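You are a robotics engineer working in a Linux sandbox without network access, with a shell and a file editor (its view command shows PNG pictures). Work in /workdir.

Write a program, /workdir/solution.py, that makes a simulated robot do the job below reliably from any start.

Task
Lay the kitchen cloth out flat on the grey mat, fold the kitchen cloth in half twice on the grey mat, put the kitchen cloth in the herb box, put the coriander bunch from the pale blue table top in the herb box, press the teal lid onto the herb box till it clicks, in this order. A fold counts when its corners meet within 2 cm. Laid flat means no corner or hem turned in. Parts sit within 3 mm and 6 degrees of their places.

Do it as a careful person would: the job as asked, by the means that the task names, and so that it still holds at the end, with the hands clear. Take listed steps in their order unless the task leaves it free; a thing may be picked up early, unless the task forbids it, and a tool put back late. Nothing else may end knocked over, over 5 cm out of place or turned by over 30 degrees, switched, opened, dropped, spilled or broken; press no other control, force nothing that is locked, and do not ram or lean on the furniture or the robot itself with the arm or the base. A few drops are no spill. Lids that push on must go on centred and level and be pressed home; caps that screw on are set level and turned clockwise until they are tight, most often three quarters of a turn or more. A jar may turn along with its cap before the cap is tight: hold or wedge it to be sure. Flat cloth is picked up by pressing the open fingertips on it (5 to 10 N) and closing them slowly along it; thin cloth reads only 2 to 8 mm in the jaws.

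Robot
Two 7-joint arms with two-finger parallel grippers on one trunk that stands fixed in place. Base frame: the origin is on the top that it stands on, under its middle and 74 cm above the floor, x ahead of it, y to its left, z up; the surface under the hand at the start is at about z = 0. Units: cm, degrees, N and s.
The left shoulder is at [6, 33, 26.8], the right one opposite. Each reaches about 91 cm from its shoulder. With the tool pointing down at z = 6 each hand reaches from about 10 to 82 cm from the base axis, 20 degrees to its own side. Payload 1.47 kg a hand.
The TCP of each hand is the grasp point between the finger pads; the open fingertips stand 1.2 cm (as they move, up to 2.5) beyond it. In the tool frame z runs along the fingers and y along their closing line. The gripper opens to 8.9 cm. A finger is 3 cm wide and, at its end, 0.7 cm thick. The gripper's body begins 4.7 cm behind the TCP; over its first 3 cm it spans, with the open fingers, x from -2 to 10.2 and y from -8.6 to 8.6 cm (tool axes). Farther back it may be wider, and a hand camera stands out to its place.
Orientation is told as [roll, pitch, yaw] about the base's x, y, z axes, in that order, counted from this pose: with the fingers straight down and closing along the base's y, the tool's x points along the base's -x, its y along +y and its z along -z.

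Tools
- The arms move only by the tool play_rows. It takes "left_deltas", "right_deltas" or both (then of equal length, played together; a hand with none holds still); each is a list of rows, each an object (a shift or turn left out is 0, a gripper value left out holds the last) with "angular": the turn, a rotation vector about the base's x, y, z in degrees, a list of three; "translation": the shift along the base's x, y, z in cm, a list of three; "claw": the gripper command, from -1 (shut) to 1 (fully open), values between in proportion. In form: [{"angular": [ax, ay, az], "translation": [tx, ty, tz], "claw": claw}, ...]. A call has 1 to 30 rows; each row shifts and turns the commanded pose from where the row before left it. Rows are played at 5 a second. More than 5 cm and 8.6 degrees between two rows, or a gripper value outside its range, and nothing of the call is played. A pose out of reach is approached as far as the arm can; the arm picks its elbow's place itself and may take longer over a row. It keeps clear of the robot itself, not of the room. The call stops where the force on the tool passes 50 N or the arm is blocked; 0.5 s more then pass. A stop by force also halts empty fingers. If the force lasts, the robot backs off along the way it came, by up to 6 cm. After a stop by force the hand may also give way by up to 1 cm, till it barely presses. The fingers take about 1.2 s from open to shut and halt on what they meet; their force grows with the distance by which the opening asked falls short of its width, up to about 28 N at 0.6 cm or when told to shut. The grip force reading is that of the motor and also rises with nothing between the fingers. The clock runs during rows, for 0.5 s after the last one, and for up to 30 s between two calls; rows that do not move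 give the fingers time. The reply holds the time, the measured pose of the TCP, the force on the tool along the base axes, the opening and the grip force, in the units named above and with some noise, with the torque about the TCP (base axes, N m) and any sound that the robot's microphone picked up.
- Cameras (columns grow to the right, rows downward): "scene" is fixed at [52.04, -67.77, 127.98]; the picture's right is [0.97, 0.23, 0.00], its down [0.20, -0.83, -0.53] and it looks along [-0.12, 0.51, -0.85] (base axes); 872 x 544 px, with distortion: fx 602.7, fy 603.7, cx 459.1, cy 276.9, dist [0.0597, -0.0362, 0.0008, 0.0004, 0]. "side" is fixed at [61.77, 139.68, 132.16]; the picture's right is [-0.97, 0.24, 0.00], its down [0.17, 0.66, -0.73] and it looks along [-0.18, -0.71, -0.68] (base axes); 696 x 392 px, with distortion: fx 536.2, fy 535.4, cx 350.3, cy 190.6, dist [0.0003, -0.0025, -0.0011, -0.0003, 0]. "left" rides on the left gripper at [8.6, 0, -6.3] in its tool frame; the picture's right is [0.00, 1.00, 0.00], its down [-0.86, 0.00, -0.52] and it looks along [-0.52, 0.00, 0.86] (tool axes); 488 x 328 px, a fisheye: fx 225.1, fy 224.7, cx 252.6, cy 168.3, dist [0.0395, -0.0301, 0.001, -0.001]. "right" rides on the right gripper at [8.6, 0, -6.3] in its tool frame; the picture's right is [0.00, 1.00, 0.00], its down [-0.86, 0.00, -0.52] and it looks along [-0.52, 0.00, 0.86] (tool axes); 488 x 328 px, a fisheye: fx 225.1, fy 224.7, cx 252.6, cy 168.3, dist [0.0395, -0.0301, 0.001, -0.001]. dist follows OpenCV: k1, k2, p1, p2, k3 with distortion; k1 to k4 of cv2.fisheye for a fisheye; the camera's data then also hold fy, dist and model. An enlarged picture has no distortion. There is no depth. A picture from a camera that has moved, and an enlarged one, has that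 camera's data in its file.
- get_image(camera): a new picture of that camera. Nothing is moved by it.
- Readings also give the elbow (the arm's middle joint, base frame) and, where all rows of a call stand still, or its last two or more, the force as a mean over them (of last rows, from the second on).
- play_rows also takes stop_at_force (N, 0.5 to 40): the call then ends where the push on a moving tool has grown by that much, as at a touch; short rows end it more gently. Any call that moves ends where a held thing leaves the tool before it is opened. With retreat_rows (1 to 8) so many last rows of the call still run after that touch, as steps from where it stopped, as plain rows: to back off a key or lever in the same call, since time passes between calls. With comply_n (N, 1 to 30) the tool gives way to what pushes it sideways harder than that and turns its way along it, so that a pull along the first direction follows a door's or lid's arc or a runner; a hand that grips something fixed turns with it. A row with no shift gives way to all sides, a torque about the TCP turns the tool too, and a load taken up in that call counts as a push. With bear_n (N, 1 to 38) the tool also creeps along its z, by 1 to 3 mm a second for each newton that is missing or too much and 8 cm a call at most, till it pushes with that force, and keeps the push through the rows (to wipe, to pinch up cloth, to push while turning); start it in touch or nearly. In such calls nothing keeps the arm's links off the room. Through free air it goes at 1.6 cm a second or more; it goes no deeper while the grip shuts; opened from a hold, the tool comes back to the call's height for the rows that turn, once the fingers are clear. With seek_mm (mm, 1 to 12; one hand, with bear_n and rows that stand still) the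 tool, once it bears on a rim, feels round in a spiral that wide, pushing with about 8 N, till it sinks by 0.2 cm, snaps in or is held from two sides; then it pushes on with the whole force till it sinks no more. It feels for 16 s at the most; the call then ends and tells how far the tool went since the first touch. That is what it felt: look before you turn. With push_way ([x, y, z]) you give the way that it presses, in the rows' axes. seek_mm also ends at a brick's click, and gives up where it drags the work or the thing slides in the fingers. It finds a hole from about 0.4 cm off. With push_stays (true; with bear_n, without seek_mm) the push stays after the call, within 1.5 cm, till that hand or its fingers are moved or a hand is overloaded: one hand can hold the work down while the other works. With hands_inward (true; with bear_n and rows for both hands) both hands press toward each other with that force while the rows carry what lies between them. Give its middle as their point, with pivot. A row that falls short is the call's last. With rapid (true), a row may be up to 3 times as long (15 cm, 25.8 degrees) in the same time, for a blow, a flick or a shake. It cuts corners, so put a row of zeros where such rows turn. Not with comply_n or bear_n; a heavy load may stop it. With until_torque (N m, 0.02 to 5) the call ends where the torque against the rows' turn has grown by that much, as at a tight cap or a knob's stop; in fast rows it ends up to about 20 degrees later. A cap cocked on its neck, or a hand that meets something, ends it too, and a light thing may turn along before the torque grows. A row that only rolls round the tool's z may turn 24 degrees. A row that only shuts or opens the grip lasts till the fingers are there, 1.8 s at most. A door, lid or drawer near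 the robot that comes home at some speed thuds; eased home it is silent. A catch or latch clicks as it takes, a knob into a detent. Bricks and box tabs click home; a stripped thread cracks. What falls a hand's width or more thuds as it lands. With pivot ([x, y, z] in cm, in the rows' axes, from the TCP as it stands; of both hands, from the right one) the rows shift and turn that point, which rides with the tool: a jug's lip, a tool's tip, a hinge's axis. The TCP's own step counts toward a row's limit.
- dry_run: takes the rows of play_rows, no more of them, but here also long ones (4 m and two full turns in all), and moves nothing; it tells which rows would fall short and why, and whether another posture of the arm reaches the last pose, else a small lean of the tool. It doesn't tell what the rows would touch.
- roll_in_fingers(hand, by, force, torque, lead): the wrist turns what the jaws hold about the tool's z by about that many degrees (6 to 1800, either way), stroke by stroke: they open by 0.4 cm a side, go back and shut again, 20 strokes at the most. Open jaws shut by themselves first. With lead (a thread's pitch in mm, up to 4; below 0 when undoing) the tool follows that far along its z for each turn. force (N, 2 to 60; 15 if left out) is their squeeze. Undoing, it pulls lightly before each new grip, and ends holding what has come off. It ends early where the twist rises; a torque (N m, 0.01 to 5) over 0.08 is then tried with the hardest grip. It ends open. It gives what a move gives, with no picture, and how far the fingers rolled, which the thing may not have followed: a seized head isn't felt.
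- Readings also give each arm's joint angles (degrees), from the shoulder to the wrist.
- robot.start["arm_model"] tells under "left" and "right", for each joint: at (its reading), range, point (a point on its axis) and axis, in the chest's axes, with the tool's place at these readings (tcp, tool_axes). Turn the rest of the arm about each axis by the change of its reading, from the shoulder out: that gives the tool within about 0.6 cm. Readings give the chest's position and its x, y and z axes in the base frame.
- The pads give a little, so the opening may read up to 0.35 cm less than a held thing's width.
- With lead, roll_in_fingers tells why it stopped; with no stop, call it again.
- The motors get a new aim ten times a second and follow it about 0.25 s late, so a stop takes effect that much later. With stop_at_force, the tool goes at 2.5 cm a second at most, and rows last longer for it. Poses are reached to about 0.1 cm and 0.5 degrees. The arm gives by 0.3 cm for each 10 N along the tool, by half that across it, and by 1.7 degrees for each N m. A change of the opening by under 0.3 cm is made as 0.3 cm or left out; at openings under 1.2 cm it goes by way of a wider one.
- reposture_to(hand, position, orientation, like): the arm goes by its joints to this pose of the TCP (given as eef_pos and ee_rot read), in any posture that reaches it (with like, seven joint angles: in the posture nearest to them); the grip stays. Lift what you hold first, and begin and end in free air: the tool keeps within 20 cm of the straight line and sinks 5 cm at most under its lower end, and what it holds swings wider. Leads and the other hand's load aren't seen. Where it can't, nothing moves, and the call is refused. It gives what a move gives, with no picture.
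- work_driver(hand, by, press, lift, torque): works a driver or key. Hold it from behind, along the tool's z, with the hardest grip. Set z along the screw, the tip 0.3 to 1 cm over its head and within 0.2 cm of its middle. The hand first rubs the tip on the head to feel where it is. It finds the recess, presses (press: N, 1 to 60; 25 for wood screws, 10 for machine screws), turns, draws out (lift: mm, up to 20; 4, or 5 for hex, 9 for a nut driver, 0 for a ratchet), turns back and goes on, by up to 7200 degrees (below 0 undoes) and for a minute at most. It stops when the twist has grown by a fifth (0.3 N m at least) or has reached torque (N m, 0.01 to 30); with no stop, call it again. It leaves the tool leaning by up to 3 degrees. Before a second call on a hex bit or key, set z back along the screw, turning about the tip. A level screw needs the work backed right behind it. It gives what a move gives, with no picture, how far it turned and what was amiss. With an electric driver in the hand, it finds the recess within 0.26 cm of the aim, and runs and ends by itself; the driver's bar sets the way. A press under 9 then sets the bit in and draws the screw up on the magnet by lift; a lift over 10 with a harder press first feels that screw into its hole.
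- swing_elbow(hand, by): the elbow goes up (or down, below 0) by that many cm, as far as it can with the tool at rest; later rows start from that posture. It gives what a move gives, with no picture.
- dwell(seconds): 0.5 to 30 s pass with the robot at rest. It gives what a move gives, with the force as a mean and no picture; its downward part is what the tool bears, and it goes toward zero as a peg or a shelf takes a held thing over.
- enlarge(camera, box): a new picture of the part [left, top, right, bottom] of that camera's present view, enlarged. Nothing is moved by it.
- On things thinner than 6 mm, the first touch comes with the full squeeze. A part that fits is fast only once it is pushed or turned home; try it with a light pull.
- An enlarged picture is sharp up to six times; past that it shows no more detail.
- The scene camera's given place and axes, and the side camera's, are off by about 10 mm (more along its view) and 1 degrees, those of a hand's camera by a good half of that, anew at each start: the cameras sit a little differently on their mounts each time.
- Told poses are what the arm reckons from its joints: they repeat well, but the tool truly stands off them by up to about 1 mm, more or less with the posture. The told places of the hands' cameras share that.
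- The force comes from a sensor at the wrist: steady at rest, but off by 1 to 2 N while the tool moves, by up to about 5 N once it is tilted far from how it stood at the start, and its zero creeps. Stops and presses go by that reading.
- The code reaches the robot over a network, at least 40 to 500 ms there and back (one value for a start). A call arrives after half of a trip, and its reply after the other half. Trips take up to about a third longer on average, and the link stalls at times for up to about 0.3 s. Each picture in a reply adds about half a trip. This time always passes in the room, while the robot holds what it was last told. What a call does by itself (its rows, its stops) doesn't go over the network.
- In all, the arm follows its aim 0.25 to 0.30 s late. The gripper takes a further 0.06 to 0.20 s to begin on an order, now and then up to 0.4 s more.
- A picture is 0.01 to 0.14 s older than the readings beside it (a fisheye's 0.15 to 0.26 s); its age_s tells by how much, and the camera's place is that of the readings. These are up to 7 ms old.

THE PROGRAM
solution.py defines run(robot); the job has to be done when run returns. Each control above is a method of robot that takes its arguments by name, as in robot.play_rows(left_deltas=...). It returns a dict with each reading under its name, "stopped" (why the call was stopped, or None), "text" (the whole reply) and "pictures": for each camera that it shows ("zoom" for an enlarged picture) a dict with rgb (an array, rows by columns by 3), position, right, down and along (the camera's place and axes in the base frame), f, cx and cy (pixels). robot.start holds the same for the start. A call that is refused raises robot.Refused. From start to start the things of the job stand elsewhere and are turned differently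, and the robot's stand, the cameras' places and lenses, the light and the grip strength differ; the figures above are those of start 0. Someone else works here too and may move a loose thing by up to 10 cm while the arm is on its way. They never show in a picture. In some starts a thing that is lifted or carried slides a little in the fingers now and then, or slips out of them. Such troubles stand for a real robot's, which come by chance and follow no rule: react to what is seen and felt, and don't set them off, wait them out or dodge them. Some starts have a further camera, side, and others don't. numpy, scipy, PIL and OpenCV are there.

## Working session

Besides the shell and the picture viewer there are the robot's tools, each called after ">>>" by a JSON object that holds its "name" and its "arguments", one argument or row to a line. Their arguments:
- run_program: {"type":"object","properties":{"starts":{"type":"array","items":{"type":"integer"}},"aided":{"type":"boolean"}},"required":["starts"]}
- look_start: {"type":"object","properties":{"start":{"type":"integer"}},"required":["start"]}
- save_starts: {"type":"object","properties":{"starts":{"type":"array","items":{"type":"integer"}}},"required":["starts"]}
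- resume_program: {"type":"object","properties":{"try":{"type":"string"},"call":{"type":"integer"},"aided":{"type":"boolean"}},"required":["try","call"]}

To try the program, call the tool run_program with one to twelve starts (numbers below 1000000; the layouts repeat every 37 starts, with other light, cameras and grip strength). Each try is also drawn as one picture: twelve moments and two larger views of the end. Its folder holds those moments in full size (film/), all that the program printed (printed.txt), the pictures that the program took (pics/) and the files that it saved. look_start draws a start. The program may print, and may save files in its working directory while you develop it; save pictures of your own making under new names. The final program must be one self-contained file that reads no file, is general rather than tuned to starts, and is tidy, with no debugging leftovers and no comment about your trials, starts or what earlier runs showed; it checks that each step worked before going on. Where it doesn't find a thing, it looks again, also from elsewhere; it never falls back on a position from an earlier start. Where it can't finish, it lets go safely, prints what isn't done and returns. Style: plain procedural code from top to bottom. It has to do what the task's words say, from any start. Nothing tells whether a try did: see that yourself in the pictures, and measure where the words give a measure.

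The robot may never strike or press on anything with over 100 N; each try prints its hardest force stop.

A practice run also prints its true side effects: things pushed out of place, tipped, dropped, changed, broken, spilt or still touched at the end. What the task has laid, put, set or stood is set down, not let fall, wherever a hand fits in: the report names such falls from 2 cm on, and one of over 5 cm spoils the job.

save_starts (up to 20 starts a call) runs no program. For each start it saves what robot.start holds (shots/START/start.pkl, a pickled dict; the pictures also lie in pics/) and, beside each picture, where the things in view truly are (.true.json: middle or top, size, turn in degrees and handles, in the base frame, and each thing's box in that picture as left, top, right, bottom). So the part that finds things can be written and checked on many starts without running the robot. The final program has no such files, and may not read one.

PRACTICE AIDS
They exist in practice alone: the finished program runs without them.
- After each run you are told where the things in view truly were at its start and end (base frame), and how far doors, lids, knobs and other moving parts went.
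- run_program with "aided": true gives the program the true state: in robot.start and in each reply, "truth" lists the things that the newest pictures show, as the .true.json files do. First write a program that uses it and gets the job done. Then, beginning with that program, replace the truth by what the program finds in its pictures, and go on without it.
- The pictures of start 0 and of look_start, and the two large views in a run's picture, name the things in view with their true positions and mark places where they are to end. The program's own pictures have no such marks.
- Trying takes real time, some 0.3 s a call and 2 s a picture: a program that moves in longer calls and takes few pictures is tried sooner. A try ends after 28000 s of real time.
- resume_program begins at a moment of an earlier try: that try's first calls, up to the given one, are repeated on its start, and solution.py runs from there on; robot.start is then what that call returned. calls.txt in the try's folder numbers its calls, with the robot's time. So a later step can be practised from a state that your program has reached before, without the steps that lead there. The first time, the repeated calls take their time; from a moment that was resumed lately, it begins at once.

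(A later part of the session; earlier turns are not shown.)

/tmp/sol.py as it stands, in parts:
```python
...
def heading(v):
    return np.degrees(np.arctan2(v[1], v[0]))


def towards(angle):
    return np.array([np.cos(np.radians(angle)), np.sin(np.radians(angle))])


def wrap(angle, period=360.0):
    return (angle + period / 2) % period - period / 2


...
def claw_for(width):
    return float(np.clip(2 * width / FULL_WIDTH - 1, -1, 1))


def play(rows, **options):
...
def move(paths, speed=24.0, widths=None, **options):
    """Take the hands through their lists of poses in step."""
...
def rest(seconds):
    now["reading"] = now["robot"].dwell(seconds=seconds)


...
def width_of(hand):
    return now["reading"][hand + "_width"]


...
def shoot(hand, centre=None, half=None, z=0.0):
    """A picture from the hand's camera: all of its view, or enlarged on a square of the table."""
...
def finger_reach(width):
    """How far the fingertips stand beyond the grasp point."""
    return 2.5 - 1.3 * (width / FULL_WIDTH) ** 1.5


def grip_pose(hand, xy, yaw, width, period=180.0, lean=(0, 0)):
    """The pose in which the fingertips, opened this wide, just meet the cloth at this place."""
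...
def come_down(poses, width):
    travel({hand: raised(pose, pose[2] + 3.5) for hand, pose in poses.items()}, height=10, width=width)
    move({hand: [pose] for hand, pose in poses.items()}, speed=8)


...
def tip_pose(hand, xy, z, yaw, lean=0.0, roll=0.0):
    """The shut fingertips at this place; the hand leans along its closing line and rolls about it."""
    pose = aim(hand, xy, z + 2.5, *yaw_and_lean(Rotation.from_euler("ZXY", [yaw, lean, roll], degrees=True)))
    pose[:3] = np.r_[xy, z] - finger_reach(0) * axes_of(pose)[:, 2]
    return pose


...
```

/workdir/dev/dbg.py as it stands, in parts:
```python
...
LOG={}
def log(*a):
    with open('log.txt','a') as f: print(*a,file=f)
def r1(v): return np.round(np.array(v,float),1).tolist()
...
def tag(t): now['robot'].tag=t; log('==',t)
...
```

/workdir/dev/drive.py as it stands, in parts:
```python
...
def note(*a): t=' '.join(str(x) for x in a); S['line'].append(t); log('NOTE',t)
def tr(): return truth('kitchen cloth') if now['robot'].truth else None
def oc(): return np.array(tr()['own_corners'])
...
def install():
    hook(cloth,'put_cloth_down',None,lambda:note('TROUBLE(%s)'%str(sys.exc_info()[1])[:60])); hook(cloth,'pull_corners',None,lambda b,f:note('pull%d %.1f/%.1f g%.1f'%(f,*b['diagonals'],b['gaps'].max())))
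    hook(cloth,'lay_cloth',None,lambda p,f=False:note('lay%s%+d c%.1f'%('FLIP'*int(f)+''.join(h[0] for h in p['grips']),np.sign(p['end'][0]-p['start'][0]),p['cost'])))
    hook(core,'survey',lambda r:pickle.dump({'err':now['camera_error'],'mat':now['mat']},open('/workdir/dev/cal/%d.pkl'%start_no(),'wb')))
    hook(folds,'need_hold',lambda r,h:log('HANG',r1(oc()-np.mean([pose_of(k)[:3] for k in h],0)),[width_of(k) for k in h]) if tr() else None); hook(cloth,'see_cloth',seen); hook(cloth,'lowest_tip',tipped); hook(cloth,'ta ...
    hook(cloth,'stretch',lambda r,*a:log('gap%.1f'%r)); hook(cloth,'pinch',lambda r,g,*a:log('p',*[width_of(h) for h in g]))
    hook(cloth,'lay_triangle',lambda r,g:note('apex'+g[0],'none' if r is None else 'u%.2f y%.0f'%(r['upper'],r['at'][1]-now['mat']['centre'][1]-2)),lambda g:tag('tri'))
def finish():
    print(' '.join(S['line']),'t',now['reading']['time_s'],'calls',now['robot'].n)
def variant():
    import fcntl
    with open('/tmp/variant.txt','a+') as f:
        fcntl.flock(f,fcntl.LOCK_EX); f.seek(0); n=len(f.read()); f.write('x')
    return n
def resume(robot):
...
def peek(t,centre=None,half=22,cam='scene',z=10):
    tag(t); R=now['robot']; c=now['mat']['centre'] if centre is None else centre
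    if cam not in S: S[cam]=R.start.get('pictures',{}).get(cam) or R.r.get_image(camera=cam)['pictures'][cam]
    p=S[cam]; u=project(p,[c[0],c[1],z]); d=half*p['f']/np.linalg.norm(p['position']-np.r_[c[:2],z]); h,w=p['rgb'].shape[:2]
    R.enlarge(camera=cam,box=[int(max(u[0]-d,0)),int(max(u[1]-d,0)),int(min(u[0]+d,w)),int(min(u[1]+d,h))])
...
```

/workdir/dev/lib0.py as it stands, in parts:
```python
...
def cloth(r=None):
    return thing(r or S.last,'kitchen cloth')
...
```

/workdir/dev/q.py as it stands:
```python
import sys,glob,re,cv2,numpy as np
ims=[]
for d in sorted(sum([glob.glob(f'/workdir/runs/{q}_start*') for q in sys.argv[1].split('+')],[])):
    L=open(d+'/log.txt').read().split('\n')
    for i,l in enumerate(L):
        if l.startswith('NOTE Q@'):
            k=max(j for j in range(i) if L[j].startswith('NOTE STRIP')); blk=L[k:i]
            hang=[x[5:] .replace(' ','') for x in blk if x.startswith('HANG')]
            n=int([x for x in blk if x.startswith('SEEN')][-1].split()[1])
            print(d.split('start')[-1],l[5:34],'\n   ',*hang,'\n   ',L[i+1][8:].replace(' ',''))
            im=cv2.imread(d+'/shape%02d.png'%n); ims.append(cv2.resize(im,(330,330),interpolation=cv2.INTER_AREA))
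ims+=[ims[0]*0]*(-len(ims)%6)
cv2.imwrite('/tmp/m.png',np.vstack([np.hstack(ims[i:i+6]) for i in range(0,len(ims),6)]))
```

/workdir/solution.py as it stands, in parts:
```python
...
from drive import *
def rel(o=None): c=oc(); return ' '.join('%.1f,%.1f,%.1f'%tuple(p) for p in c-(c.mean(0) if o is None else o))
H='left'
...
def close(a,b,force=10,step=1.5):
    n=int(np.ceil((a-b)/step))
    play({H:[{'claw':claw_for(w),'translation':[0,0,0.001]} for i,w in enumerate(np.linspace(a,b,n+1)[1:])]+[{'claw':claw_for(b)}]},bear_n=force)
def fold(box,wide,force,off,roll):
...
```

View /tmp/m.png

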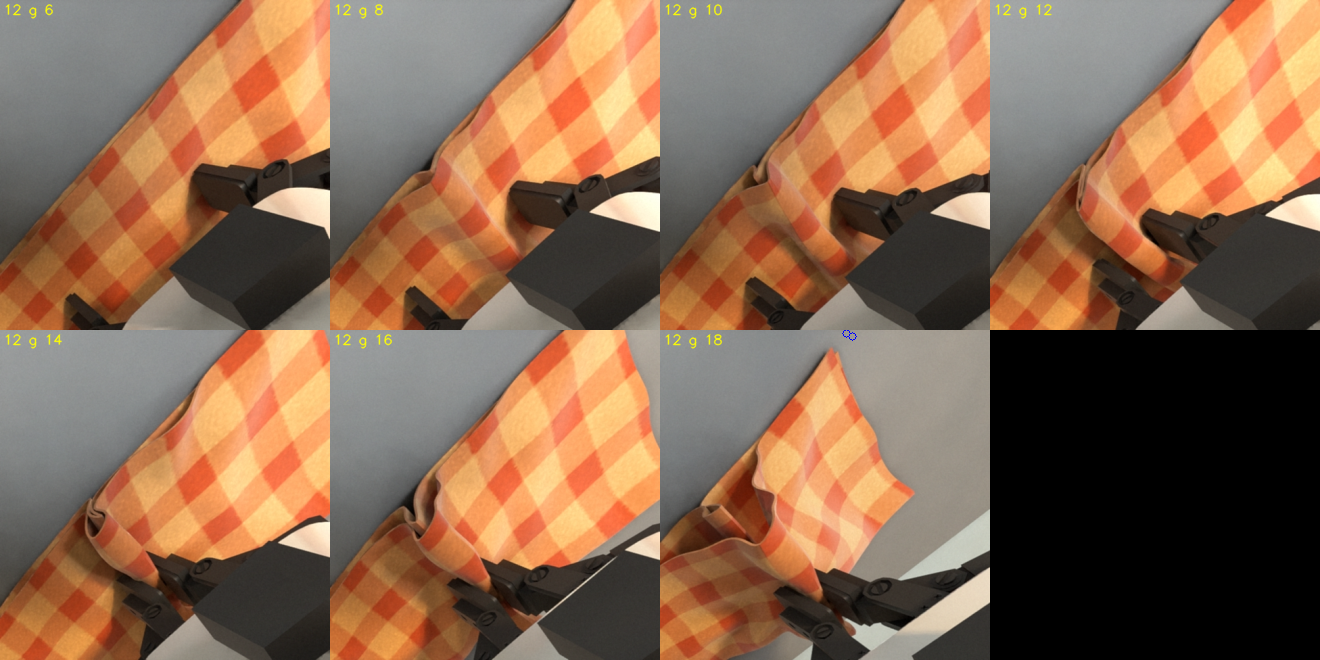

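```bash
cd /workdir/dev; cat > e_fold.py <<'EOF'
import sys; sys.path.insert(0,'/workdir/dev')
from drive import *
def rel(o=None): c=oc(); return ' '.join('%.1f,%.1f,%.1f'%tuple(p) for p in c-(c.mean(0) if o is None else o))
H='left'
def close(a,b,force=10,step=1.5):
    n=int(np.ceil((a-b)/step))
    play({H:[{'claw':claw_for(w),'translation':[0,0,0.001]} for i,w in enumerate(np.linspace(a,b,n+1)[1:])]+[{'claw':claw_for(b)}]},bear_n=force)
def fold(box,wide,stop,force,off,roll):
    yaw=wrap(box['angle']-90,180)-180; place=box['centre']+[off,0]
    c0=oc(); d0=np.hypot(c0[:,0]-place[0],np.abs(c0[:,1]-place[1])-wide/2)
    cloth.come_down({H:grip_pose(H,place,yaw,wide,360,(roll,0))},wide)
    play({H:[STILL]*2},bear_n=force); close(wide,stop,force)
    if stop:
        note('top',tr()['top_z'])
        play({H:[{'translation':[0,0,0.5+finger_reach(0)-finger_reach(stop)]},{'claw':-1}]})
    note('w',width_of(H),'moved',r1((oc()-c0)[:,1]),'top',tr()['top_z']); tag('g'); shoot(H,place,6,2)
    move({H:[tip_pose(H,place,16,yaw)]},speed=12); rest(.5)
    note('w',width_of(H),'slip',r1(np.linalg.norm(oc()-np.r_[place,16],axis=1)-d0),'hang',rel(np.r_[place,16])); peek('g',place,12,z=10)
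V=[(8.9,0,10,-4.6,0),(5,0,10,-4.6,0),(8.9,4,10,0,0),(8.9,0,10,4.5,0)]
def run(robot):
    m=resume(robot); LOG['cap']=30; v=V[variant()%len(V)]; note(v)
    try:
        c=oc()[:,:2]; e=c[c[:,1]>m[1]].mean(0)-c[c[:,1]<m[1]].mean(0); a=heading(e)
        fold({'centre':c.mean(0)+6.3*towards(a-90),'angle':a},*v)
    except Cap: note('CAP')
    except Exception as e: note('EXC',repr(e)[:90]); log(traceback.format_exc())
    finish()
EOF
cp e_fold.py ../solution.py; rm -f /tmp/variant.txt; python3 q.py 146 | cut -c1-200
```

```text
12 Q@133 False spread 15.2 15.2  
    [[-5.0,-13.6,-2.3],[-4.7,-12.0,-1.5],[-6.5,12.6,-1.9],[-6.0,12.6,-2.2]][1.04] [[-1.8,3.0,-17.5],[-6.9,-2.3,-15.6],[-6.6,0.6,-15.2],[0.2,12.9,-17.5]][0.95] 
    [[6.5,-8.0,-0.1],[-6.2,0.0,0.4],[-5.0,0.8,-0.1],[4.7,7.1,-0.1]]
12 Q@235 False spread 5.5 5.5 [1 
    [[-6.2,11.8,-2.4],[-6.3,12.1,-2.6],[-5.9,-13.1,-2.4],[-5.9,-12.0,-2.2]][0.59] [[-6.1,0.3,-14.5],[-6.0,-0.9,-14.5],[-4.9,-1.7,-17.5],[-6.2,-5.7,-12.1]][0.48] 
    [[0.2,1.0,-0.1],[0.4,0.4,0.2],[1.0,-3.2,-0.1],[-1.6,1.6,0.1]]
13 Q@247 True spread 1.8 1.6 [16 
    [[-6.3,12.0,-2.2],[-6.1,12.1,-2.6],[-5.1,-12.9,-2.2],[-5.4,-12.2,-1.5]][0.45] [[-7.0,-0.3,-14.3],[-5.4,-1.2,-15.0],[-6.0,-1.4,-15.0],[-6.3,-3.6,-14.0]][0.39] 
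    [[-0.6,0.7,-0.7],[0.2,-0.1,-0.2],[0.3,-0.6,0.0],[0.1,0.1,0.8]]
13 Q@268 True spread 1.8 1.6 [16 
    [[-6.3,12.0,-2.2],[-6.1,12.1,-2.6],[-5.1,-12.9,-2.2],[-5.4,-12.2,-1.5]][0.45] [[-7.0,-0.3,-14.3],[-5.4,-1.2,-15.0],[-6.0,-1.4,-15.0],[-6.3,-3.6,-14.0]][0.39] [[-6.7,-10.9,-1.7],[-5.9,-11.7,-1.2],[
    [[-0.7,0.7,-0.6],[0.2,-0.1,-0.1],[0.4,-0.6,-0.0],[0.0,0.1,0.8]]
14 Q@320 True spread 1.3 1.1 [16 
    [[-5.1,12.2,-2.6],[-5.2,12.2,-2.5],[-6.2,-12.2,-2.1],[-5.9,-12.4,-2.6]][0.4] [[-5.4,0.0,-14.6],[-5.5,0.2,-14.7],[-6.6,-1.1,-14.3],[-5.9,-0.4,-14.8]][0.4] 
    [[0.5,0.0,-0.2],[0.1,0.5,-0.2],[-0.6,-0.2,0.4],[-0.1,-0.4,0.0]]
17 Q@224 False spread 11.7 11.7  
    [[-5.8,-11.8,-2.4],[-5.8,-12.9,-2.6],[-5.7,12.7,-2.6],[-5.9,12.5,-2.5]][0.99] [[-4.9,-1.0,-16.1],[-1.9,2.0,-17.5],[2.3,7.8,-17.5],[-5.4,1.7,-14.9]][0.95] 
    [[-3.0,1.9,-0.0],[-0.1,-4.3,0.0],[6.9,-1.0,-0.0],[-3.9,3.4,0.0]]
18 Q@148 False spread 11.5 11.4  
    [[-5.9,-13.8,-2.6],[-5.7,-12.6,-1.9],[-6.1,12.6,-2.4],[-6.4,12.3,-2.6]][0.99] [[-0.3,5.6,-17.6],[-6.8,0.1,-15.4],[-6.0,0.3,-14.9],[-0.5,12.9,-17.6]][0.96] 
    [[4.3,-5.2,0.6],[-5.5,0.2,0.1],[-4.1,0.8,-0.1],[5.2,4.2,-0.6]]
23 Q@117 False spread 4.8 4.7 [1 
    [[-6.3,-12.1,-2.4],[-5.5,-13.3,-2.0],[-5.8,12.6,-2.6],[-5.5,11.8,-2.4]][0.49] [[-6.4,-1.0,-14.5],[-3.1,-2.9,-17.6],[-5.9,-0.6,-15.0],[-5.5,-0.1,-14.4]][0.49] 
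    [[-1.6,0.6,-0.3],[1.9,-2.6,0.7],[-0.1,0.5,-0.1],[-0.1,1.5,-0.3]]
24 Q@157 True spread 2.9 2.9 [15 
    [[-5.2,-13.1,-2.6],[-5.6,-12.6,-2.5],[-5.9,12.5,-2.0],[-5.6,12.5,-2.6]][0.71] [[-5.4,-2.0,-15.8],[-5.9,-1.8,-14.5],[-5.6,2.4,-14.6],[-5.8,-1.6,-14.7]][0.68] 
    [[0.7,-1.1,-0.0],[0.1,-0.1,0.5],[-0.9,1.3,-0.5],[0.1,0.1,0.1]]
25 Q@220 False spread 3.1 3.0 [1 
    [[-5.6,-12.2,-2.6],[-5.2,-12.0,-1.6],[-5.4,11.9,-1.7],[-5.7,12.5,-2.6]][0.43] [[-5.8,-0.8,-14.4],[-5.7,-2.9,-14.1],[-4.8,-0.4,-14.9],[-3.4,-2.2,-15.9]][0.43] 
    [[-0.9,0.2,-0.5],[-0.6,0.2,0.7],[-0.1,1.0,-0.5],[1.7,-1.3,0.3]]
26 Q@138 True spread 1.9 1.4 [16 
    [[-5.8,-12.5,-2.6],[-5.7,-12.3,-1.7],[-6.4,12.1,-2.4],[-6.4,12.4,-2.6]][0.49] [[-6.0,-1.0,-15.0],[-5.9,-2.3,-14.6],[-7.0,0.6,-14.3],[-6.6,-0.4,-14.8]][0.46] 
    [[0.3,-0.3,-0.2],[0.5,-0.3,0.9],[-0.5,0.7,-0.3],[-0.2,-0.1,-0.3]]
27 Q@189 True spread 2.2 2.2 [16 
    [[-5.5,13.9,-2.8],[-5.3,12.7,-2.6],[-6.2,-12.7,-2.7],[-6.1,-12.5,-2.8]][0.73] [[-5.7,0.6,-16.1],[-5.6,0.7,-14.7],[-6.6,-2.6,-14.2],[-5.0,-1.4,-15.4]][0.4] 
    [[0.1,-0.7,-0.1],[-0.4,1.2,0.0],[-0.5,0.2,0.0],[0.8,-0.7,0.1]]
```

>>> {"name": "resume_program", "arguments": {
  "try": "146_start12",
  "call": 122,
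  "aided": true
}}

```text
start 12: the program ran to its end; ended at 288 s after 12 calls; force stops 0; side effects: hb cloth is still touched; picture: runs/155_start12/film.png
truly, at the start (base frame, cm): kitchen cloth middle [31.5, 40.0, 2.2], its own corners [[27.3, 32.6, 0.5], [36.9, 34.4, 0.1], [30.8, 46.1, 3.9], [19.5, 38.0, 0.1]], 25% lying open; grey mat top [36.4, 8.0, 0.3], turned -90.0 degrees; herb box top [42.0, -26.1, 0.4], turned 46.0 degrees; coriander bunch middle [14.6, -21.3, 1.7], turned -169.0 degrees; herb box middle [42.0, -26.1, 3.5], turned 46.0 degrees; herb box lid middle [52.3, 49.7, 1.8], turned -72.0 degrees
truly, at the end (base frame, cm): kitchen cloth middle [38.0, 8.6, 10.1], its own corners [[30.2, 8.3, 2.4], [31.2, 7.0, 4.3], [31.4, 10.8, 4.1], [32.7, 9.9, 3.4]], 8% lying open; grey mat top [36.4, 8.0, 0.3], turned -90.0 degrees; herb box top [42.0, -26.1, 0.4], turned 46.0 degrees; coriander bunch middle [14.6, -21.3, 1.7], turned -169.0 degrees; herb box middle [42.0, -26.1, 3.5], turned 46.0 degrees; herb box lid middle [52.3, 49.7, 1.8], turned -72.0 degrees; rack post middle [34.4, -45.0, 10.1], turned -90.0 degrees; rack post middle [40.4, -45.0, 10.1], turned -90.0 degrees; rack post middle [28.4, -45.0, 10.1], turned -90.0 degrees; rack post middle [22.4, -45.0, 10.1], turned -90.0 degrees; post holder middle [31.4, -45.0, 1.8], turned -90.0 degrees; yellow basket middle [33.4, -59.5, 3.1], turned 0.0 degrees
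(8.9, 0, 10, -4.6, 0) w 0.48 moved [4.1, 4.5, -4.6, -4.5] top 4.4 w 0.48 slip [2.2, 1.2, 0.9, 1.3] hang -5.3,0.2,-13.6 -4.3,-1.2,-11.7 -4.1,2.6,-11.8 -2.8,1.7,-12.6 t 287.4 calls 9
```

>>> {"name": "resume_program", "arguments": {
  "try": "146_start12",
  "call": 122,
  "aided": true
}}

```text
start 12: the program ran to its end; ended at 282 s after 12 calls; force stops 0; side effects: hb cloth is still touched; picture: runs/156_start12/film.png
truly, at the start (base frame, cm): kitchen cloth middle [31.5, 40.0, 2.2], its own corners [[27.3, 32.6, 0.5], [36.9, 34.4, 0.1], [30.8, 46.1, 3.9], [19.5, 38.0, 0.1]], 25% lying open; grey mat top [36.4, 8.0, 0.3], turned -90.0 degrees; herb box top [42.0, -26.1, 0.4], turned 46.0 degrees; coriander bunch middle [14.6, -21.3, 1.7], turned -169.0 degrees; herb box middle [42.0, -26.1, 3.5], turned 46.0 degrees; herb box lid middle [52.3, 49.7, 1.8], turned -72.0 degrees
truly, at the end (base frame, cm): kitchen cloth middle [36.7, 8.8, 5.6], its own corners [[33.7, -5.2, 0.6], [32.1, 7.0, 2.3], [30.1, 8.3, 1.6], [33.5, 22.7, 1.0]], 27% lying open; grey mat top [36.4, 8.0, 0.3], turned -90.0 degrees; herb box top [42.0, -26.1, 0.4], turned 46.0 degrees; coriander bunch middle [14.6, -21.3, 1.7], turned -169.0 degrees; herb box middle [42.0, -26.1, 3.5], turned 46.0 degrees; herb box lid middle [52.3, 49.7, 1.8], turned -72.0 degrees; rack post middle [34.4, -45.0, 10.1], turned -90.0 degrees; rack post middle [40.4, -45.0, 10.1], turned -90.0 degrees; rack post middle [28.4, -45.0, 10.1], turned -90.0 degrees; rack post middle [22.4, -45.0, 10.1], turned -90.0 degrees; post holder middle [31.4, -45.0, 1.8], turned -90.0 degrees; yellow basket middle [33.4, -59.5, 3.1], turned 0.0 degrees
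(5, 0, 10, -4.6, 0) w 1.04 moved [2.0, 2.3, -1.9, -1.9] top 2.2 w 1.0 slip [6.3, 1.0, 1.6, 7.1] hang -1.8,-13.6,-15.4 -3.4,-1.4,-13.7 -5.4,-0.1,-14.4 -2.0,14.3,-15.0 t 281.8 calls 9
```

>>> {"name": "resume_program", "arguments": {
  "try": "146_start12",
  "call": 122,
  "aided": true
}}

```text
start 12: the program ran to its end; ended at 284 s after 13 calls; force stops 0; side effects: hb cloth is still touched; picture: runs/157_start12/film.png
truly, at the start (base frame, cm): kitchen cloth middle [31.5, 40.0, 2.2], its own corners [[27.3, 32.6, 0.5], [36.9, 34.4, 0.1], [30.8, 46.1, 3.9], [19.5, 38.0, 0.1]], 25% lying open; grey mat top [36.4, 8.0, 0.3], turned -90.0 degrees; herb box top [42.0, -26.1, 0.4], turned 46.0 degrees; coriander bunch middle [14.6, -21.3, 1.7], turned -169.0 degrees; herb box middle [42.0, -26.1, 3.5], turned 46.0 degrees; herb box lid middle [52.3, 49.7, 1.8], turned -72.0 degrees
truly, at the end (base frame, cm): kitchen cloth middle [39.8, 8.4, 10.2], its own corners [[34.7, 6.8, 0.4], [34.8, 6.1, 2.2], [33.6, 10.0, 3.7], [34.7, 9.3, 3.1]], 7% lying open; grey mat top [36.4, 8.0, 0.3], turned -90.0 degrees; herb box top [42.0, -26.1, 0.4], turned 46.0 degrees; coriander bunch middle [14.6, -21.3, 1.7], turned -169.0 degrees; herb box middle [42.0, -26.1, 3.5], turned 46.0 degrees; herb box lid middle [52.3, 49.7, 1.8], turned -72.0 degrees; rack post middle [34.4, -45.0, 10.1], turned -90.0 degrees; rack post middle [40.4, -45.0, 10.1], turned -90.0 degrees; rack post middle [28.4, -45.0, 10.1], turned -90.0 degrees; rack post middle [22.4, -45.0, 10.1], turned -90.0 degrees; post holder middle [31.4, -45.0, 1.8], turned -90.0 degrees; yellow basket middle [33.4, -59.5, 3.1], turned 0.0 degrees
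(8.9, 4, 10, 0, 0) top 3.6 w 0.32 moved [2.1, 2.1, -3.9, -3.8] top 3.6 w 0.32 slip [2.8, 2.2, 0.6, 0.9] hang -5.4,-1.6,-15.6 -5.3,-2.3,-13.8 -6.5,1.8,-12.3 -5.4,1.0,-12.9 t 283.5 calls 10
```

>>> {"name": "resume_program", "arguments": {
  "try": "146_start12",
  "call": 122,
  "aided": true
}}

```text
start 12: the program ran to its end; ended at 284 s after 12 calls; force stops 0; side effects: hb cloth is still touched; picture: runs/158_start12/film.png
truly, at the start (base frame, cm): kitchen cloth middle [31.5, 40.0, 2.2], its own corners [[27.3, 32.6, 0.5], [36.9, 34.4, 0.1], [30.8, 46.1, 3.9], [19.5, 38.0, 0.1]], 25% lying open; grey mat top [36.4, 8.0, 0.3], turned -90.0 degrees; herb box top [42.0, -26.1, 0.4], turned 46.0 degrees; coriander bunch middle [14.6, -21.3, 1.7], turned -169.0 degrees; herb box middle [42.0, -26.1, 3.5], turned 46.0 degrees; herb box lid middle [52.3, 49.7, 1.8], turned -72.0 degrees
truly, at the end (base frame, cm): kitchen cloth middle [41.6, 8.4, 9.4], its own corners [[41.3, 5.2, 0.4], [38.1, 5.8, 1.4], [36.6, 13.3, 2.1], [38.0, 11.0, 0.9]], 11% lying open; grey mat top [36.4, 8.0, 0.3], turned -90.0 degrees; herb box top [42.0, -26.1, 0.4], turned 46.0 degrees; coriander bunch middle [14.6, -21.3, 1.7], turned -169.0 degrees; herb box middle [42.0, -26.1, 3.5], turned 46.0 degrees; herb box lid middle [52.3, 49.7, 1.8], turned -72.0 degrees; rack post middle [34.4, -45.0, 10.1], turned -90.0 degrees; rack post middle [40.4, -45.0, 10.1], turned -90.0 degrees; rack post middle [28.4, -45.0, 10.1], turned -90.0 degrees; rack post middle [22.4, -45.0, 10.1], turned -90.0 degrees; post holder middle [31.4, -45.0, 1.8], turned -90.0 degrees; yellow basket middle [33.4, -59.5, 3.1], turned 0.0 degrees
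(8.9, 0, 10, 4.5, 0) w 0.8 moved [2.3, 2.4, -2.4, -2.3] top 4.0 w 0.77 slip [-0.0, 0.8, 0.7, 0.9] hang -3.3,-3.2,-15.6 -6.6,-2.5,-14.6 -8.0,5.0,-13.9 -6.5,2.7,-15.1 t 283.3 calls 9
```

```bash
cd /workdir/dev; python3 show.py 155+156+157+158 g 4 330
```

```text
(no output)
```

View /tmp/m.png

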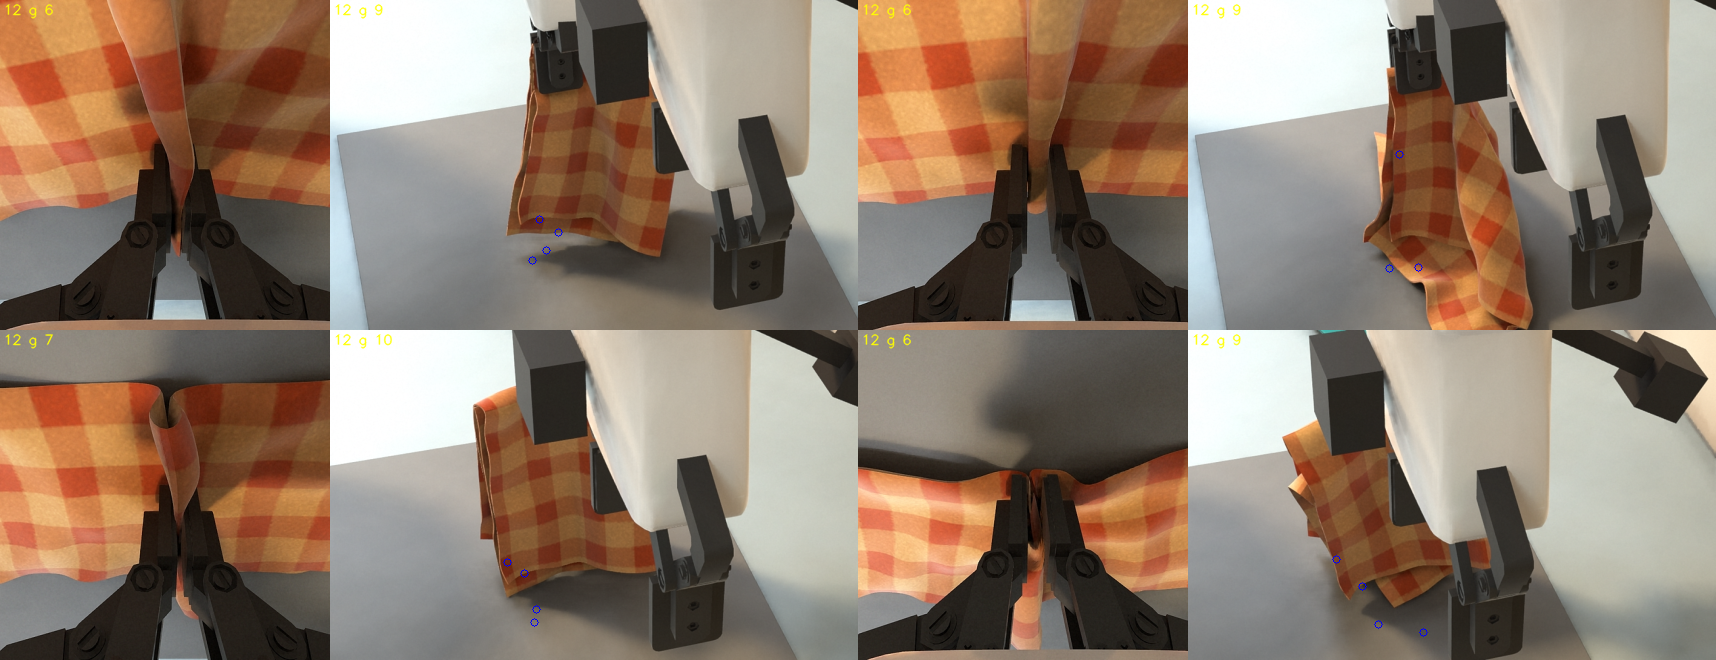

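```bash
cd /workdir/dev; cat > e_fold.py <<'EOF'
import sys; sys.path.insert(0,'/workdir/dev')
from drive import *
def rel(o=None): c=oc(); return ' '.join('%.1f,%.1f,%.1f'%tuple(p) for p in c-(c.mean(0) if o is None else o))
H='left'
def close(a,b,force=10,step=1.5):
    n=int(np.ceil((a-b)/step))
    play({H:[STILL]*2},bear_n=force)
    play({H:[{'claw':claw_for(w),'translation':[0,0,0.001]} for i,w in enumerate(np.linspace(a,b,n+1)[1:])]+[{'claw':claw_for(b)}]},bear_n=force)
def fold(box,seed,stop,wide,force,off,roll):
    yaw=wrap(box['angle']-90,180)-180; place=box['centre']+[off,0]
    c0=oc(); d0=np.hypot(c0[:,0]-place[0],np.abs(c0[:,1]-place[1])-wide/2-(seed-stop)/2)
    if seed:
        cloth.come_down({H:grip_pose(H,place,yaw,seed,360,(roll,0))},seed); close(seed,stop,force)
        play({H:[{'translation':[0,0,0.8]},{'claw':claw_for(wide)}]}); note('seed',r1((oc()-c0)[:,1])); tag('g'); shoot(H,place,6,2)
        move({H:[grip_pose(H,place,yaw,wide,360,(roll,0))]},speed=8)
    else: cloth.come_down({H:grip_pose(H,place,yaw,wide,360,(roll,0))},wide)
    close(wide,0,force)
    note('w',width_of(H),'moved',r1((oc()-c0)[:,1]),'top',tr()['top_z']); tag('g'); shoot(H,place,6,2)
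    move({H:[tip_pose(H,place,16,yaw)]},speed=12); rest(.5)
    note('w',width_of(H),'slip',r1(np.linalg.norm(oc()-np.r_[place,16],axis=1)-d0),'hang',rel(np.r_[place,16])); peek('g',place,12,z=10)
V=[(3,1.5,8.9,10,0,0),(4.5,2,8.9,10,-2.5,0),(4.5,2,8.9,7,0,0)]
def run(robot):
    m=resume(robot); LOG['cap']=30; v=V[variant()%len(V)]; note(v)
    try:
        c=oc()[:,:2]; e=c[c[:,1]>m[1]].mean(0)-c[c[:,1]<m[1]].mean(0); a=heading(e)
        fold({'centre':c.mean(0)+6.3*towards(a-90),'angle':a},*v)
    except Cap: note('CAP')
    except Exception as e: note('EXC',repr(e)[:90]); log(traceback.format_exc())
    finish()
EOF
cp e_fold.py ../solution.py; rm -f /tmp/variant.txt
```

```text
(no output)
```

>>> {"name": "resume_program", "arguments": {
  "try": "146_start12",
  "call": 122,
  "aided": true
}}

```text
start 12: the program ran to its end; ended at 290 s after 17 calls; force stops 0; side effects: hb cloth is still touched; picture: runs/159_start12/film.png
truly, at the start (base frame, cm): kitchen cloth middle [31.5, 40.0, 2.2], its own corners [[27.3, 32.6, 0.5], [36.9, 34.4, 0.1], [30.8, 46.1, 3.9], [19.5, 38.0, 0.1]], 25% lying open; grey mat top [36.4, 8.0, 0.3], turned -90.0 degrees; herb box top [42.0, -26.1, 0.4], turned 46.0 degrees; coriander bunch middle [14.6, -21.3, 1.7], turned -169.0 degrees; herb box middle [42.0, -26.1, 3.5], turned 46.0 degrees; herb box lid middle [52.3, 49.7, 1.8], turned -72.0 degrees
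truly, at the end (base frame, cm): kitchen cloth middle [39.5, 8.4, 10.6], its own corners [[34.8, 7.0, 0.4], [35.7, 6.4, 3.5], [33.0, 10.0, 3.6], [34.2, 9.4, 2.9]], 8% lying open; grey mat top [36.4, 8.0, 0.3], turned -90.0 degrees; herb box top [42.0, -26.1, 0.4], turned 46.0 degrees; coriander bunch middle [14.6, -21.3, 1.7], turned -169.0 degrees; herb box middle [42.0, -26.1, 3.5], turned 46.0 degrees; herb box lid middle [52.3, 49.7, 1.8], turned -72.0 degrees; rack post middle [34.4, -45.0, 10.1], turned -90.0 degrees; rack post middle [40.4, -45.0, 10.1], turned -90.0 degrees; rack post middle [28.4, -45.0, 10.1], turned -90.0 degrees; rack post middle [22.4, -45.0, 10.1], turned -90.0 degrees; post holder middle [31.4, -45.0, 1.8], turned -90.0 degrees; yellow basket middle [33.4, -59.5, 3.1], turned 0.0 degrees
(3, 1.5, 8.9, 10, 0, 0) seed [0.4, 0.4, -0.4, -0.3] w 0.68 moved [3.2, 4.0, -4.0, -3.8] top 4.2 w 0.36 slip [3.4, 1.3, 1.5, 1.9] hang -5.3,-1.4,-15.6 -4.4,-2.0,-12.5 -7.1,1.8,-12.3 -5.8,1.2,-13.1 t 289.7 calls 14
```

>>> {"name": "resume_program", "arguments": {
  "try": "146_start12",
  "call": 122,
  "aided": true
}}

```text
start 12: the program ran to its end; ended at 291 s after 17 calls; force stops 0; side effects: hb cloth is still touched; picture: runs/160_start12/film.png
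truly, at the start (base frame, cm): kitchen cloth middle [31.5, 40.0, 2.2], its own corners [[27.3, 32.6, 0.5], [36.9, 34.4, 0.1], [30.8, 46.1, 3.9], [19.5, 38.0, 0.1]], 25% lying open; grey mat top [36.4, 8.0, 0.3], turned -90.0 degrees; herb box top [42.0, -26.1, 0.4], turned 46.0 degrees; coriander bunch middle [14.6, -21.3, 1.7], turned -169.0 degrees; herb box middle [42.0, -26.1, 3.5], turned 46.0 degrees; herb box lid middle [52.3, 49.7, 1.8], turned -72.0 degrees
truly, at the end (base frame, cm): kitchen cloth middle [38.4, 8.6, 11.4], its own corners [[32.5, 7.3, 3.3], [33.1, 6.2, 5.2], [29.6, 8.2, 7.8], [32.8, 8.6, 3.3]], 9% lying open; grey mat top [36.4, 8.0, 0.3], turned -90.0 degrees; herb box top [42.0, -26.1, 0.4], turned 46.0 degrees; coriander bunch middle [14.6, -21.3, 1.7], turned -169.0 degrees; herb box middle [42.0, -26.1, 3.5], turned 46.0 degrees; herb box lid middle [52.3, 49.7, 1.8], turned -72.0 degrees; rack post middle [34.4, -45.0, 10.1], turned -90.0 degrees; rack post middle [40.4, -45.0, 10.1], turned -90.0 degrees; rack post middle [28.4, -45.0, 10.1], turned -90.0 degrees; rack post middle [22.4, -45.0, 10.1], turned -90.0 degrees; post holder middle [31.4, -45.0, 1.8], turned -90.0 degrees; yellow basket middle [33.4, -59.5, 3.1], turned 0.0 degrees
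(4.5, 2, 8.9, 10, -2.5, 0) seed [1.2, 1.2, -1.3, -1.3] w 0.8 moved [4.6, 5.0, -6.6, -4.8] top 4.4 w 0.59 slip [2.1, 1.3, 0.2, 2.6] hang -5.1,-1.1,-12.7 -4.5,-2.2,-10.8 -8.0,-0.2,-8.2 -4.8,0.2,-12.7 t 290.3 calls 14
```

>>> {"name": "resume_program", "arguments": {
  "try": "146_start12",
  "call": 122,
  "aided": true
}}

```text
start 12: the program ran to its end; ended at 291 s after 17 calls; force stops 0; side effects: hb cloth is still touched; picture: runs/161_start12/film.png
truly, at the start (base frame, cm): kitchen cloth middle [31.5, 40.0, 2.2], its own corners [[27.3, 32.6, 0.5], [36.9, 34.4, 0.1], [30.8, 46.1, 3.9], [19.5, 38.0, 0.1]], 25% lying open; grey mat top [36.4, 8.0, 0.3], turned -90.0 degrees; herb box top [42.0, -26.1, 0.4], turned 46.0 degrees; coriander bunch middle [14.6, -21.3, 1.7], turned -169.0 degrees; herb box middle [42.0, -26.1, 3.5], turned 46.0 degrees; herb box lid middle [52.3, 49.7, 1.8], turned -72.0 degrees
truly, at the end (base frame, cm): kitchen cloth middle [39.4, 8.6, 11.7], its own corners [[34.6, 7.9, 2.6], [34.3, 7.0, 4.0], [33.0, 11.5, 5.1], [33.6, 10.6, 4.6]], 6% lying open; grey mat top [36.4, 8.0, 0.3], turned -90.0 degrees; herb box top [42.0, -26.1, 0.4], turned 46.0 degrees; coriander bunch middle [14.6, -21.3, 1.7], turned -169.0 degrees; herb box middle [42.0, -26.1, 3.5], turned 46.0 degrees; herb box lid middle [52.3, 49.7, 1.8], turned -72.0 degrees; rack post middle [34.4, -45.0, 10.1], turned -90.0 degrees; rack post middle [40.4, -45.0, 10.1], turned -90.0 degrees; rack post middle [28.4, -45.0, 10.1], turned -90.0 degrees; rack post middle [22.4, -45.0, 10.1], turned -90.0 degrees; post holder middle [31.4, -45.0, 1.8], turned -90.0 degrees; yellow basket middle [33.4, -59.5, 3.1], turned 0.0 degrees
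(4.5, 2, 8.9, 7, 0, 0) seed [1.0, 0.9, -1.2, -1.1] w 1.21 moved [4.5, 4.5, -4.9, -4.8] top 4.5 w 1.21 slip [1.8, 1.7, 1.0, 1.2] hang -5.5,-0.6,-13.4 -5.8,-1.6,-11.9 -7.1,3.0,-10.9 -6.5,2.0,-11.4 t 290.1 calls 14
```

```bash
cd /workdir/dev; python3 show.py 159+160+161 g 3 330
```

```text
(no output)
```

View /tmp/m.png

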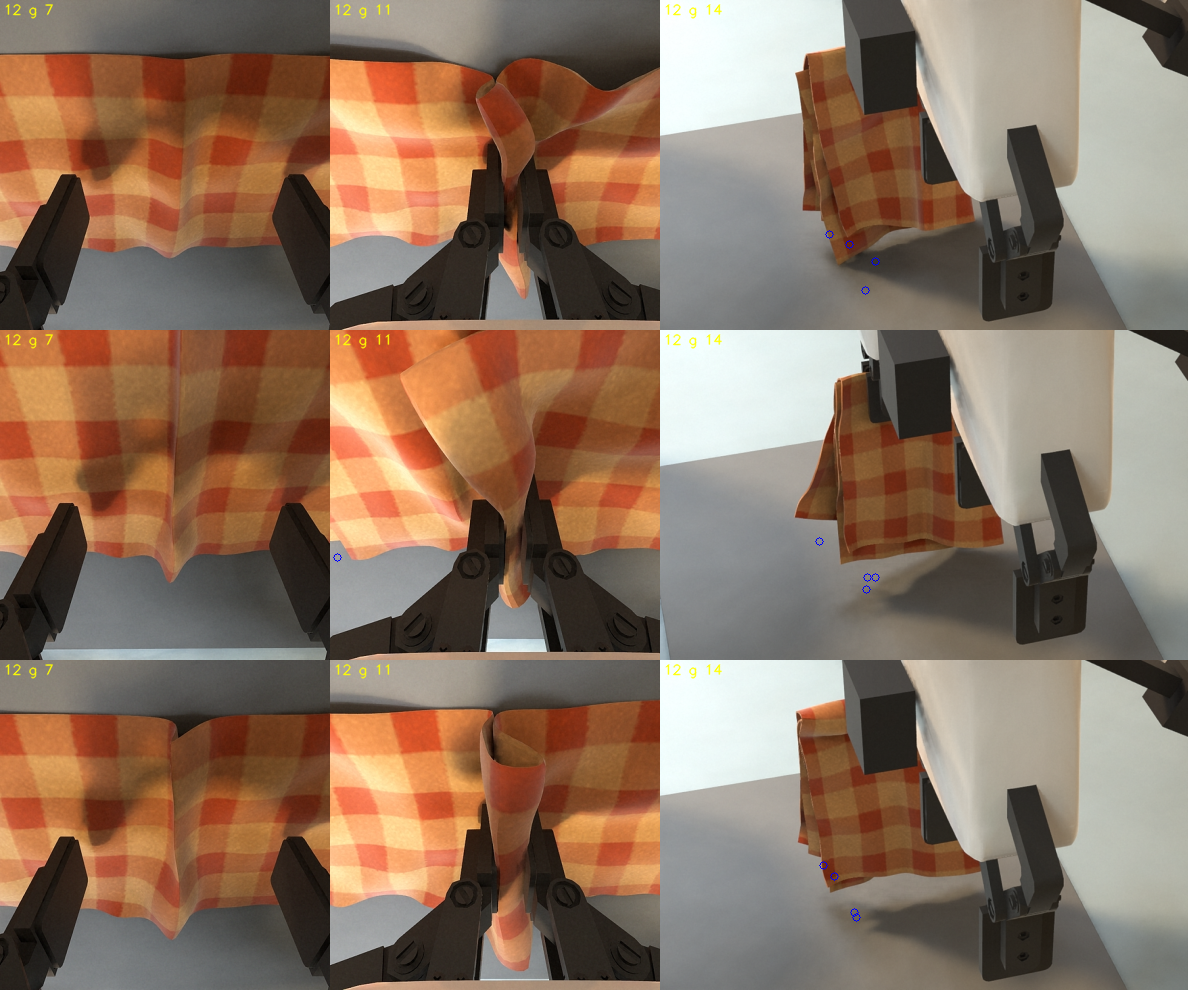

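```bash
cd /workdir/dev; python3 - <<'EOF'
s=open('e_fold.py').read()
s=s.replace("def fold(box,seed,stop,wide,force,off,roll):","def fold(box,seed,stop,wide,force,off,end,roll=0):")
s=s.replace("    close(wide,0,force)\n","    close(wide,end,force); note('moved',r1((oc()-c0)[:,1])); tag('g'); shoot(H,place,6,2)\n    play({H:[{'translation':[0,0,0.6+finger_reach(0)-finger_reach(end)]},{'claw':-1}]})\n")
s=s.replace("note('seed',r1((oc()-c0)[:,1])); tag('g'); shoot(H,place,6,2)","note('seed',r1((oc()-c0)[:,1]))")
s=s.replace("V=[(3,1.5,8.9,10,0,0),(4.5,2,8.9,10,-2.5,0),(4.5,2,8.9,7,0,0)]","V=[(4.5,2,8.9,7,0,4),(4.5,2,7,7,0,3),(4.5,2,8.9,7,-2.5,4)]")
open('e_fold.py','w').write(s)
EOF
cp e_fold.py ../solution.py; rm -f /tmp/variant.txt
```

```text
(no output)
```

>>> {"name": "resume_program", "arguments": {
  "try": "146_start12",
  "call": 122,
  "aided": true
}}

```text
start 12: the program ran to its end; ended at 290 s after 18 calls; force stops 0; side effects: hb cloth is still touched; picture: runs/162_start12/film.png
truly, at the start (base frame, cm): kitchen cloth middle [31.5, 40.0, 2.2], its own corners [[27.3, 32.6, 0.5], [36.9, 34.4, 0.1], [30.8, 46.1, 3.9], [19.5, 38.0, 0.1]], 25% lying open; grey mat top [36.4, 8.0, 0.3], turned -90.0 degrees; herb box top [42.0, -26.1, 0.4], turned 46.0 degrees; coriander bunch middle [14.6, -21.3, 1.7], turned -169.0 degrees; herb box middle [42.0, -26.1, 3.5], turned 46.0 degrees; herb box lid middle [52.3, 49.7, 1.8], turned -72.0 degrees
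truly, at the end (base frame, cm): kitchen cloth middle [39.6, 8.4, 11.1], its own corners [[33.9, 7.0, 3.0], [33.9, 6.0, 4.2], [32.8, 11.2, 4.1], [33.8, 10.4, 3.5]], 7% lying open; grey mat top [36.4, 8.0, 0.3], turned -90.0 degrees; herb box top [42.0, -26.1, 0.4], turned 46.0 degrees; coriander bunch middle [14.6, -21.3, 1.7], turned -169.0 degrees; herb box middle [42.0, -26.1, 3.5], turned 46.0 degrees; herb box lid middle [52.3, 49.7, 1.8], turned -72.0 degrees; rack post middle [34.4, -45.0, 10.1], turned -90.0 degrees; rack post middle [40.4, -45.0, 10.1], turned -90.0 degrees; rack post middle [28.4, -45.0, 10.1], turned -90.0 degrees; rack post middle [22.4, -45.0, 10.1], turned -90.0 degrees; post holder middle [31.4, -45.0, 1.8], turned -90.0 degrees; yellow basket middle [33.4, -59.5, 3.1], turned 0.0 degrees
(4.5, 2, 8.9, 7, 0, 4) seed [1.0, 0.9, -1.1, -1.1] moved [3.2, 3.2, -3.5, -3.4] w 1.68 moved [3.2, 3.2, -3.4, -3.4] top 4.7 w 0.36 slip [1.8, 1.9, 1.9, 2.1] hang -6.2,-1.3,-13.0 -6.2,-2.3,-11.8 -7.3,2.9,-11.9 -6.3,2.1,-12.5 t 289.1 calls 15
```

>>> {"name": "resume_program", "arguments": {
  "try": "146_start12",
  "call": 122,
  "aided": true
}}

```text
start 12: the program ran to its end; ended at 290 s after 18 calls; force stops 0; side effects: hb cloth is still touched; picture: runs/163_start12/film.png
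truly, at the start (base frame, cm): kitchen cloth middle [31.5, 40.0, 2.2], its own corners [[27.3, 32.6, 0.5], [36.9, 34.4, 0.1], [30.8, 46.1, 3.9], [19.5, 38.0, 0.1]], 25% lying open; grey mat top [36.4, 8.0, 0.3], turned -90.0 degrees; herb box top [42.0, -26.1, 0.4], turned 46.0 degrees; coriander bunch middle [14.6, -21.3, 1.7], turned -169.0 degrees; herb box middle [42.0, -26.1, 3.5], turned 46.0 degrees; herb box lid middle [52.3, 49.7, 1.8], turned -72.0 degrees
truly, at the end (base frame, cm): kitchen cloth middle [40.0, 8.5, 10.7], its own corners [[35.1, 7.3, 2.3], [35.1, 6.2, 3.3], [33.6, 10.8, 3.4], [34.5, 9.7, 2.7]], 6% lying open; grey mat top [36.4, 8.0, 0.3], turned -90.0 degrees; herb box top [42.0, -26.1, 0.4], turned 46.0 degrees; coriander bunch middle [14.6, -21.3, 1.7], turned -169.0 degrees; herb box middle [42.0, -26.1, 3.5], turned 46.0 degrees; herb box lid middle [52.3, 49.7, 1.8], turned -72.0 degrees; rack post middle [34.4, -45.0, 10.1], turned -90.0 degrees; rack post middle [40.4, -45.0, 10.1], turned -90.0 degrees; rack post middle [28.4, -45.0, 10.1], turned -90.0 degrees; rack post middle [22.4, -45.0, 10.1], turned -90.0 degrees; post holder middle [31.4, -45.0, 1.8], turned -90.0 degrees; yellow basket middle [33.4, -59.5, 3.1], turned 0.0 degrees
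(4.5, 2, 7, 7, 0, 3) seed [1.0, 0.9, -1.0, -1.0] moved [2.8, 2.7, -3.0, -3.0] w 0.36 moved [4.0, 4.0, -4.1, -3.7] top 4.4 w 0.32 slip [1.1, 1.4, 1.2, 1.6] hang -5.0,-1.1,-13.7 -5.0,-2.3,-12.7 -6.5,2.3,-12.6 -5.6,1.2,-13.3 t 289.1 calls 15
```

>>> {"name": "resume_program", "arguments": {
  "try": "146_start12",
  "call": 122,
  "aided": true
}}

```text
start 12: the program ran to its end; ended at 291 s after 18 calls; force stops 0; side effects: hb cloth is still touched; picture: runs/164_start12/film.png
truly, at the start (base frame, cm): kitchen cloth middle [31.5, 40.0, 2.2], its own corners [[27.3, 32.6, 0.5], [36.9, 34.4, 0.1], [30.8, 46.1, 3.9], [19.5, 38.0, 0.1]], 25% lying open; grey mat top [36.4, 8.0, 0.3], turned -90.0 degrees; herb box top [42.0, -26.1, 0.4], turned 46.0 degrees; coriander bunch middle [14.6, -21.3, 1.7], turned -169.0 degrees; herb box middle [42.0, -26.1, 3.5], turned 46.0 degrees; herb box lid middle [52.3, 49.7, 1.8], turned -72.0 degrees
truly, at the end (base frame, cm): kitchen cloth middle [39.0, 8.3, 10.5], its own corners [[33.2, 8.1, 3.0], [33.5, 6.9, 4.9], [31.7, 10.2, 3.0], [32.7, 9.6, 2.5]], 7% lying open; grey mat top [36.4, 8.0, 0.3], turned -90.0 degrees; herb box top [42.0, -26.1, 0.4], turned 46.0 degrees; coriander bunch middle [14.6, -21.3, 1.7], turned -169.0 degrees; herb box middle [42.0, -26.1, 3.5], turned 46.0 degrees; herb box lid middle [52.3, 49.7, 1.8], turned -72.0 degrees; rack post middle [34.4, -45.0, 10.1], turned -90.0 degrees; rack post middle [40.4, -45.0, 10.1], turned -90.0 degrees; rack post middle [28.4, -45.0, 10.1], turned -90.0 degrees; rack post middle [22.4, -45.0, 10.1], turned -90.0 degrees; post holder middle [31.4, -45.0, 1.8], turned -90.0 degrees; yellow basket middle [33.4, -59.5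, 3.1], turned 0.0 degrees
(4.5, 2, 8.9, 7, -2.5, 4) seed [1.4, 1.3, -1.2, -1.2] moved [3.8, 3.8, -3.6, -3.6] w 2.28 moved [3.8, 3.8, -3.6, -3.6] top 4.1 w 0.53 slip [2.1, 1.4, 3.2, 3.4] hang -4.4,-0.4,-13.0 -4.1,-1.6,-11.1 -5.9,1.8,-13.0 -4.9,1.2,-13.5 t 290.3 calls 15
```

```bash
cd /workdir/dev; python3 show.py 162+163+164 g 3 330; nproc; uptime
```

```text
2
 04:25:39 up 18:24,  0 users,  load average: 0.01, 0.04, 0.02
```

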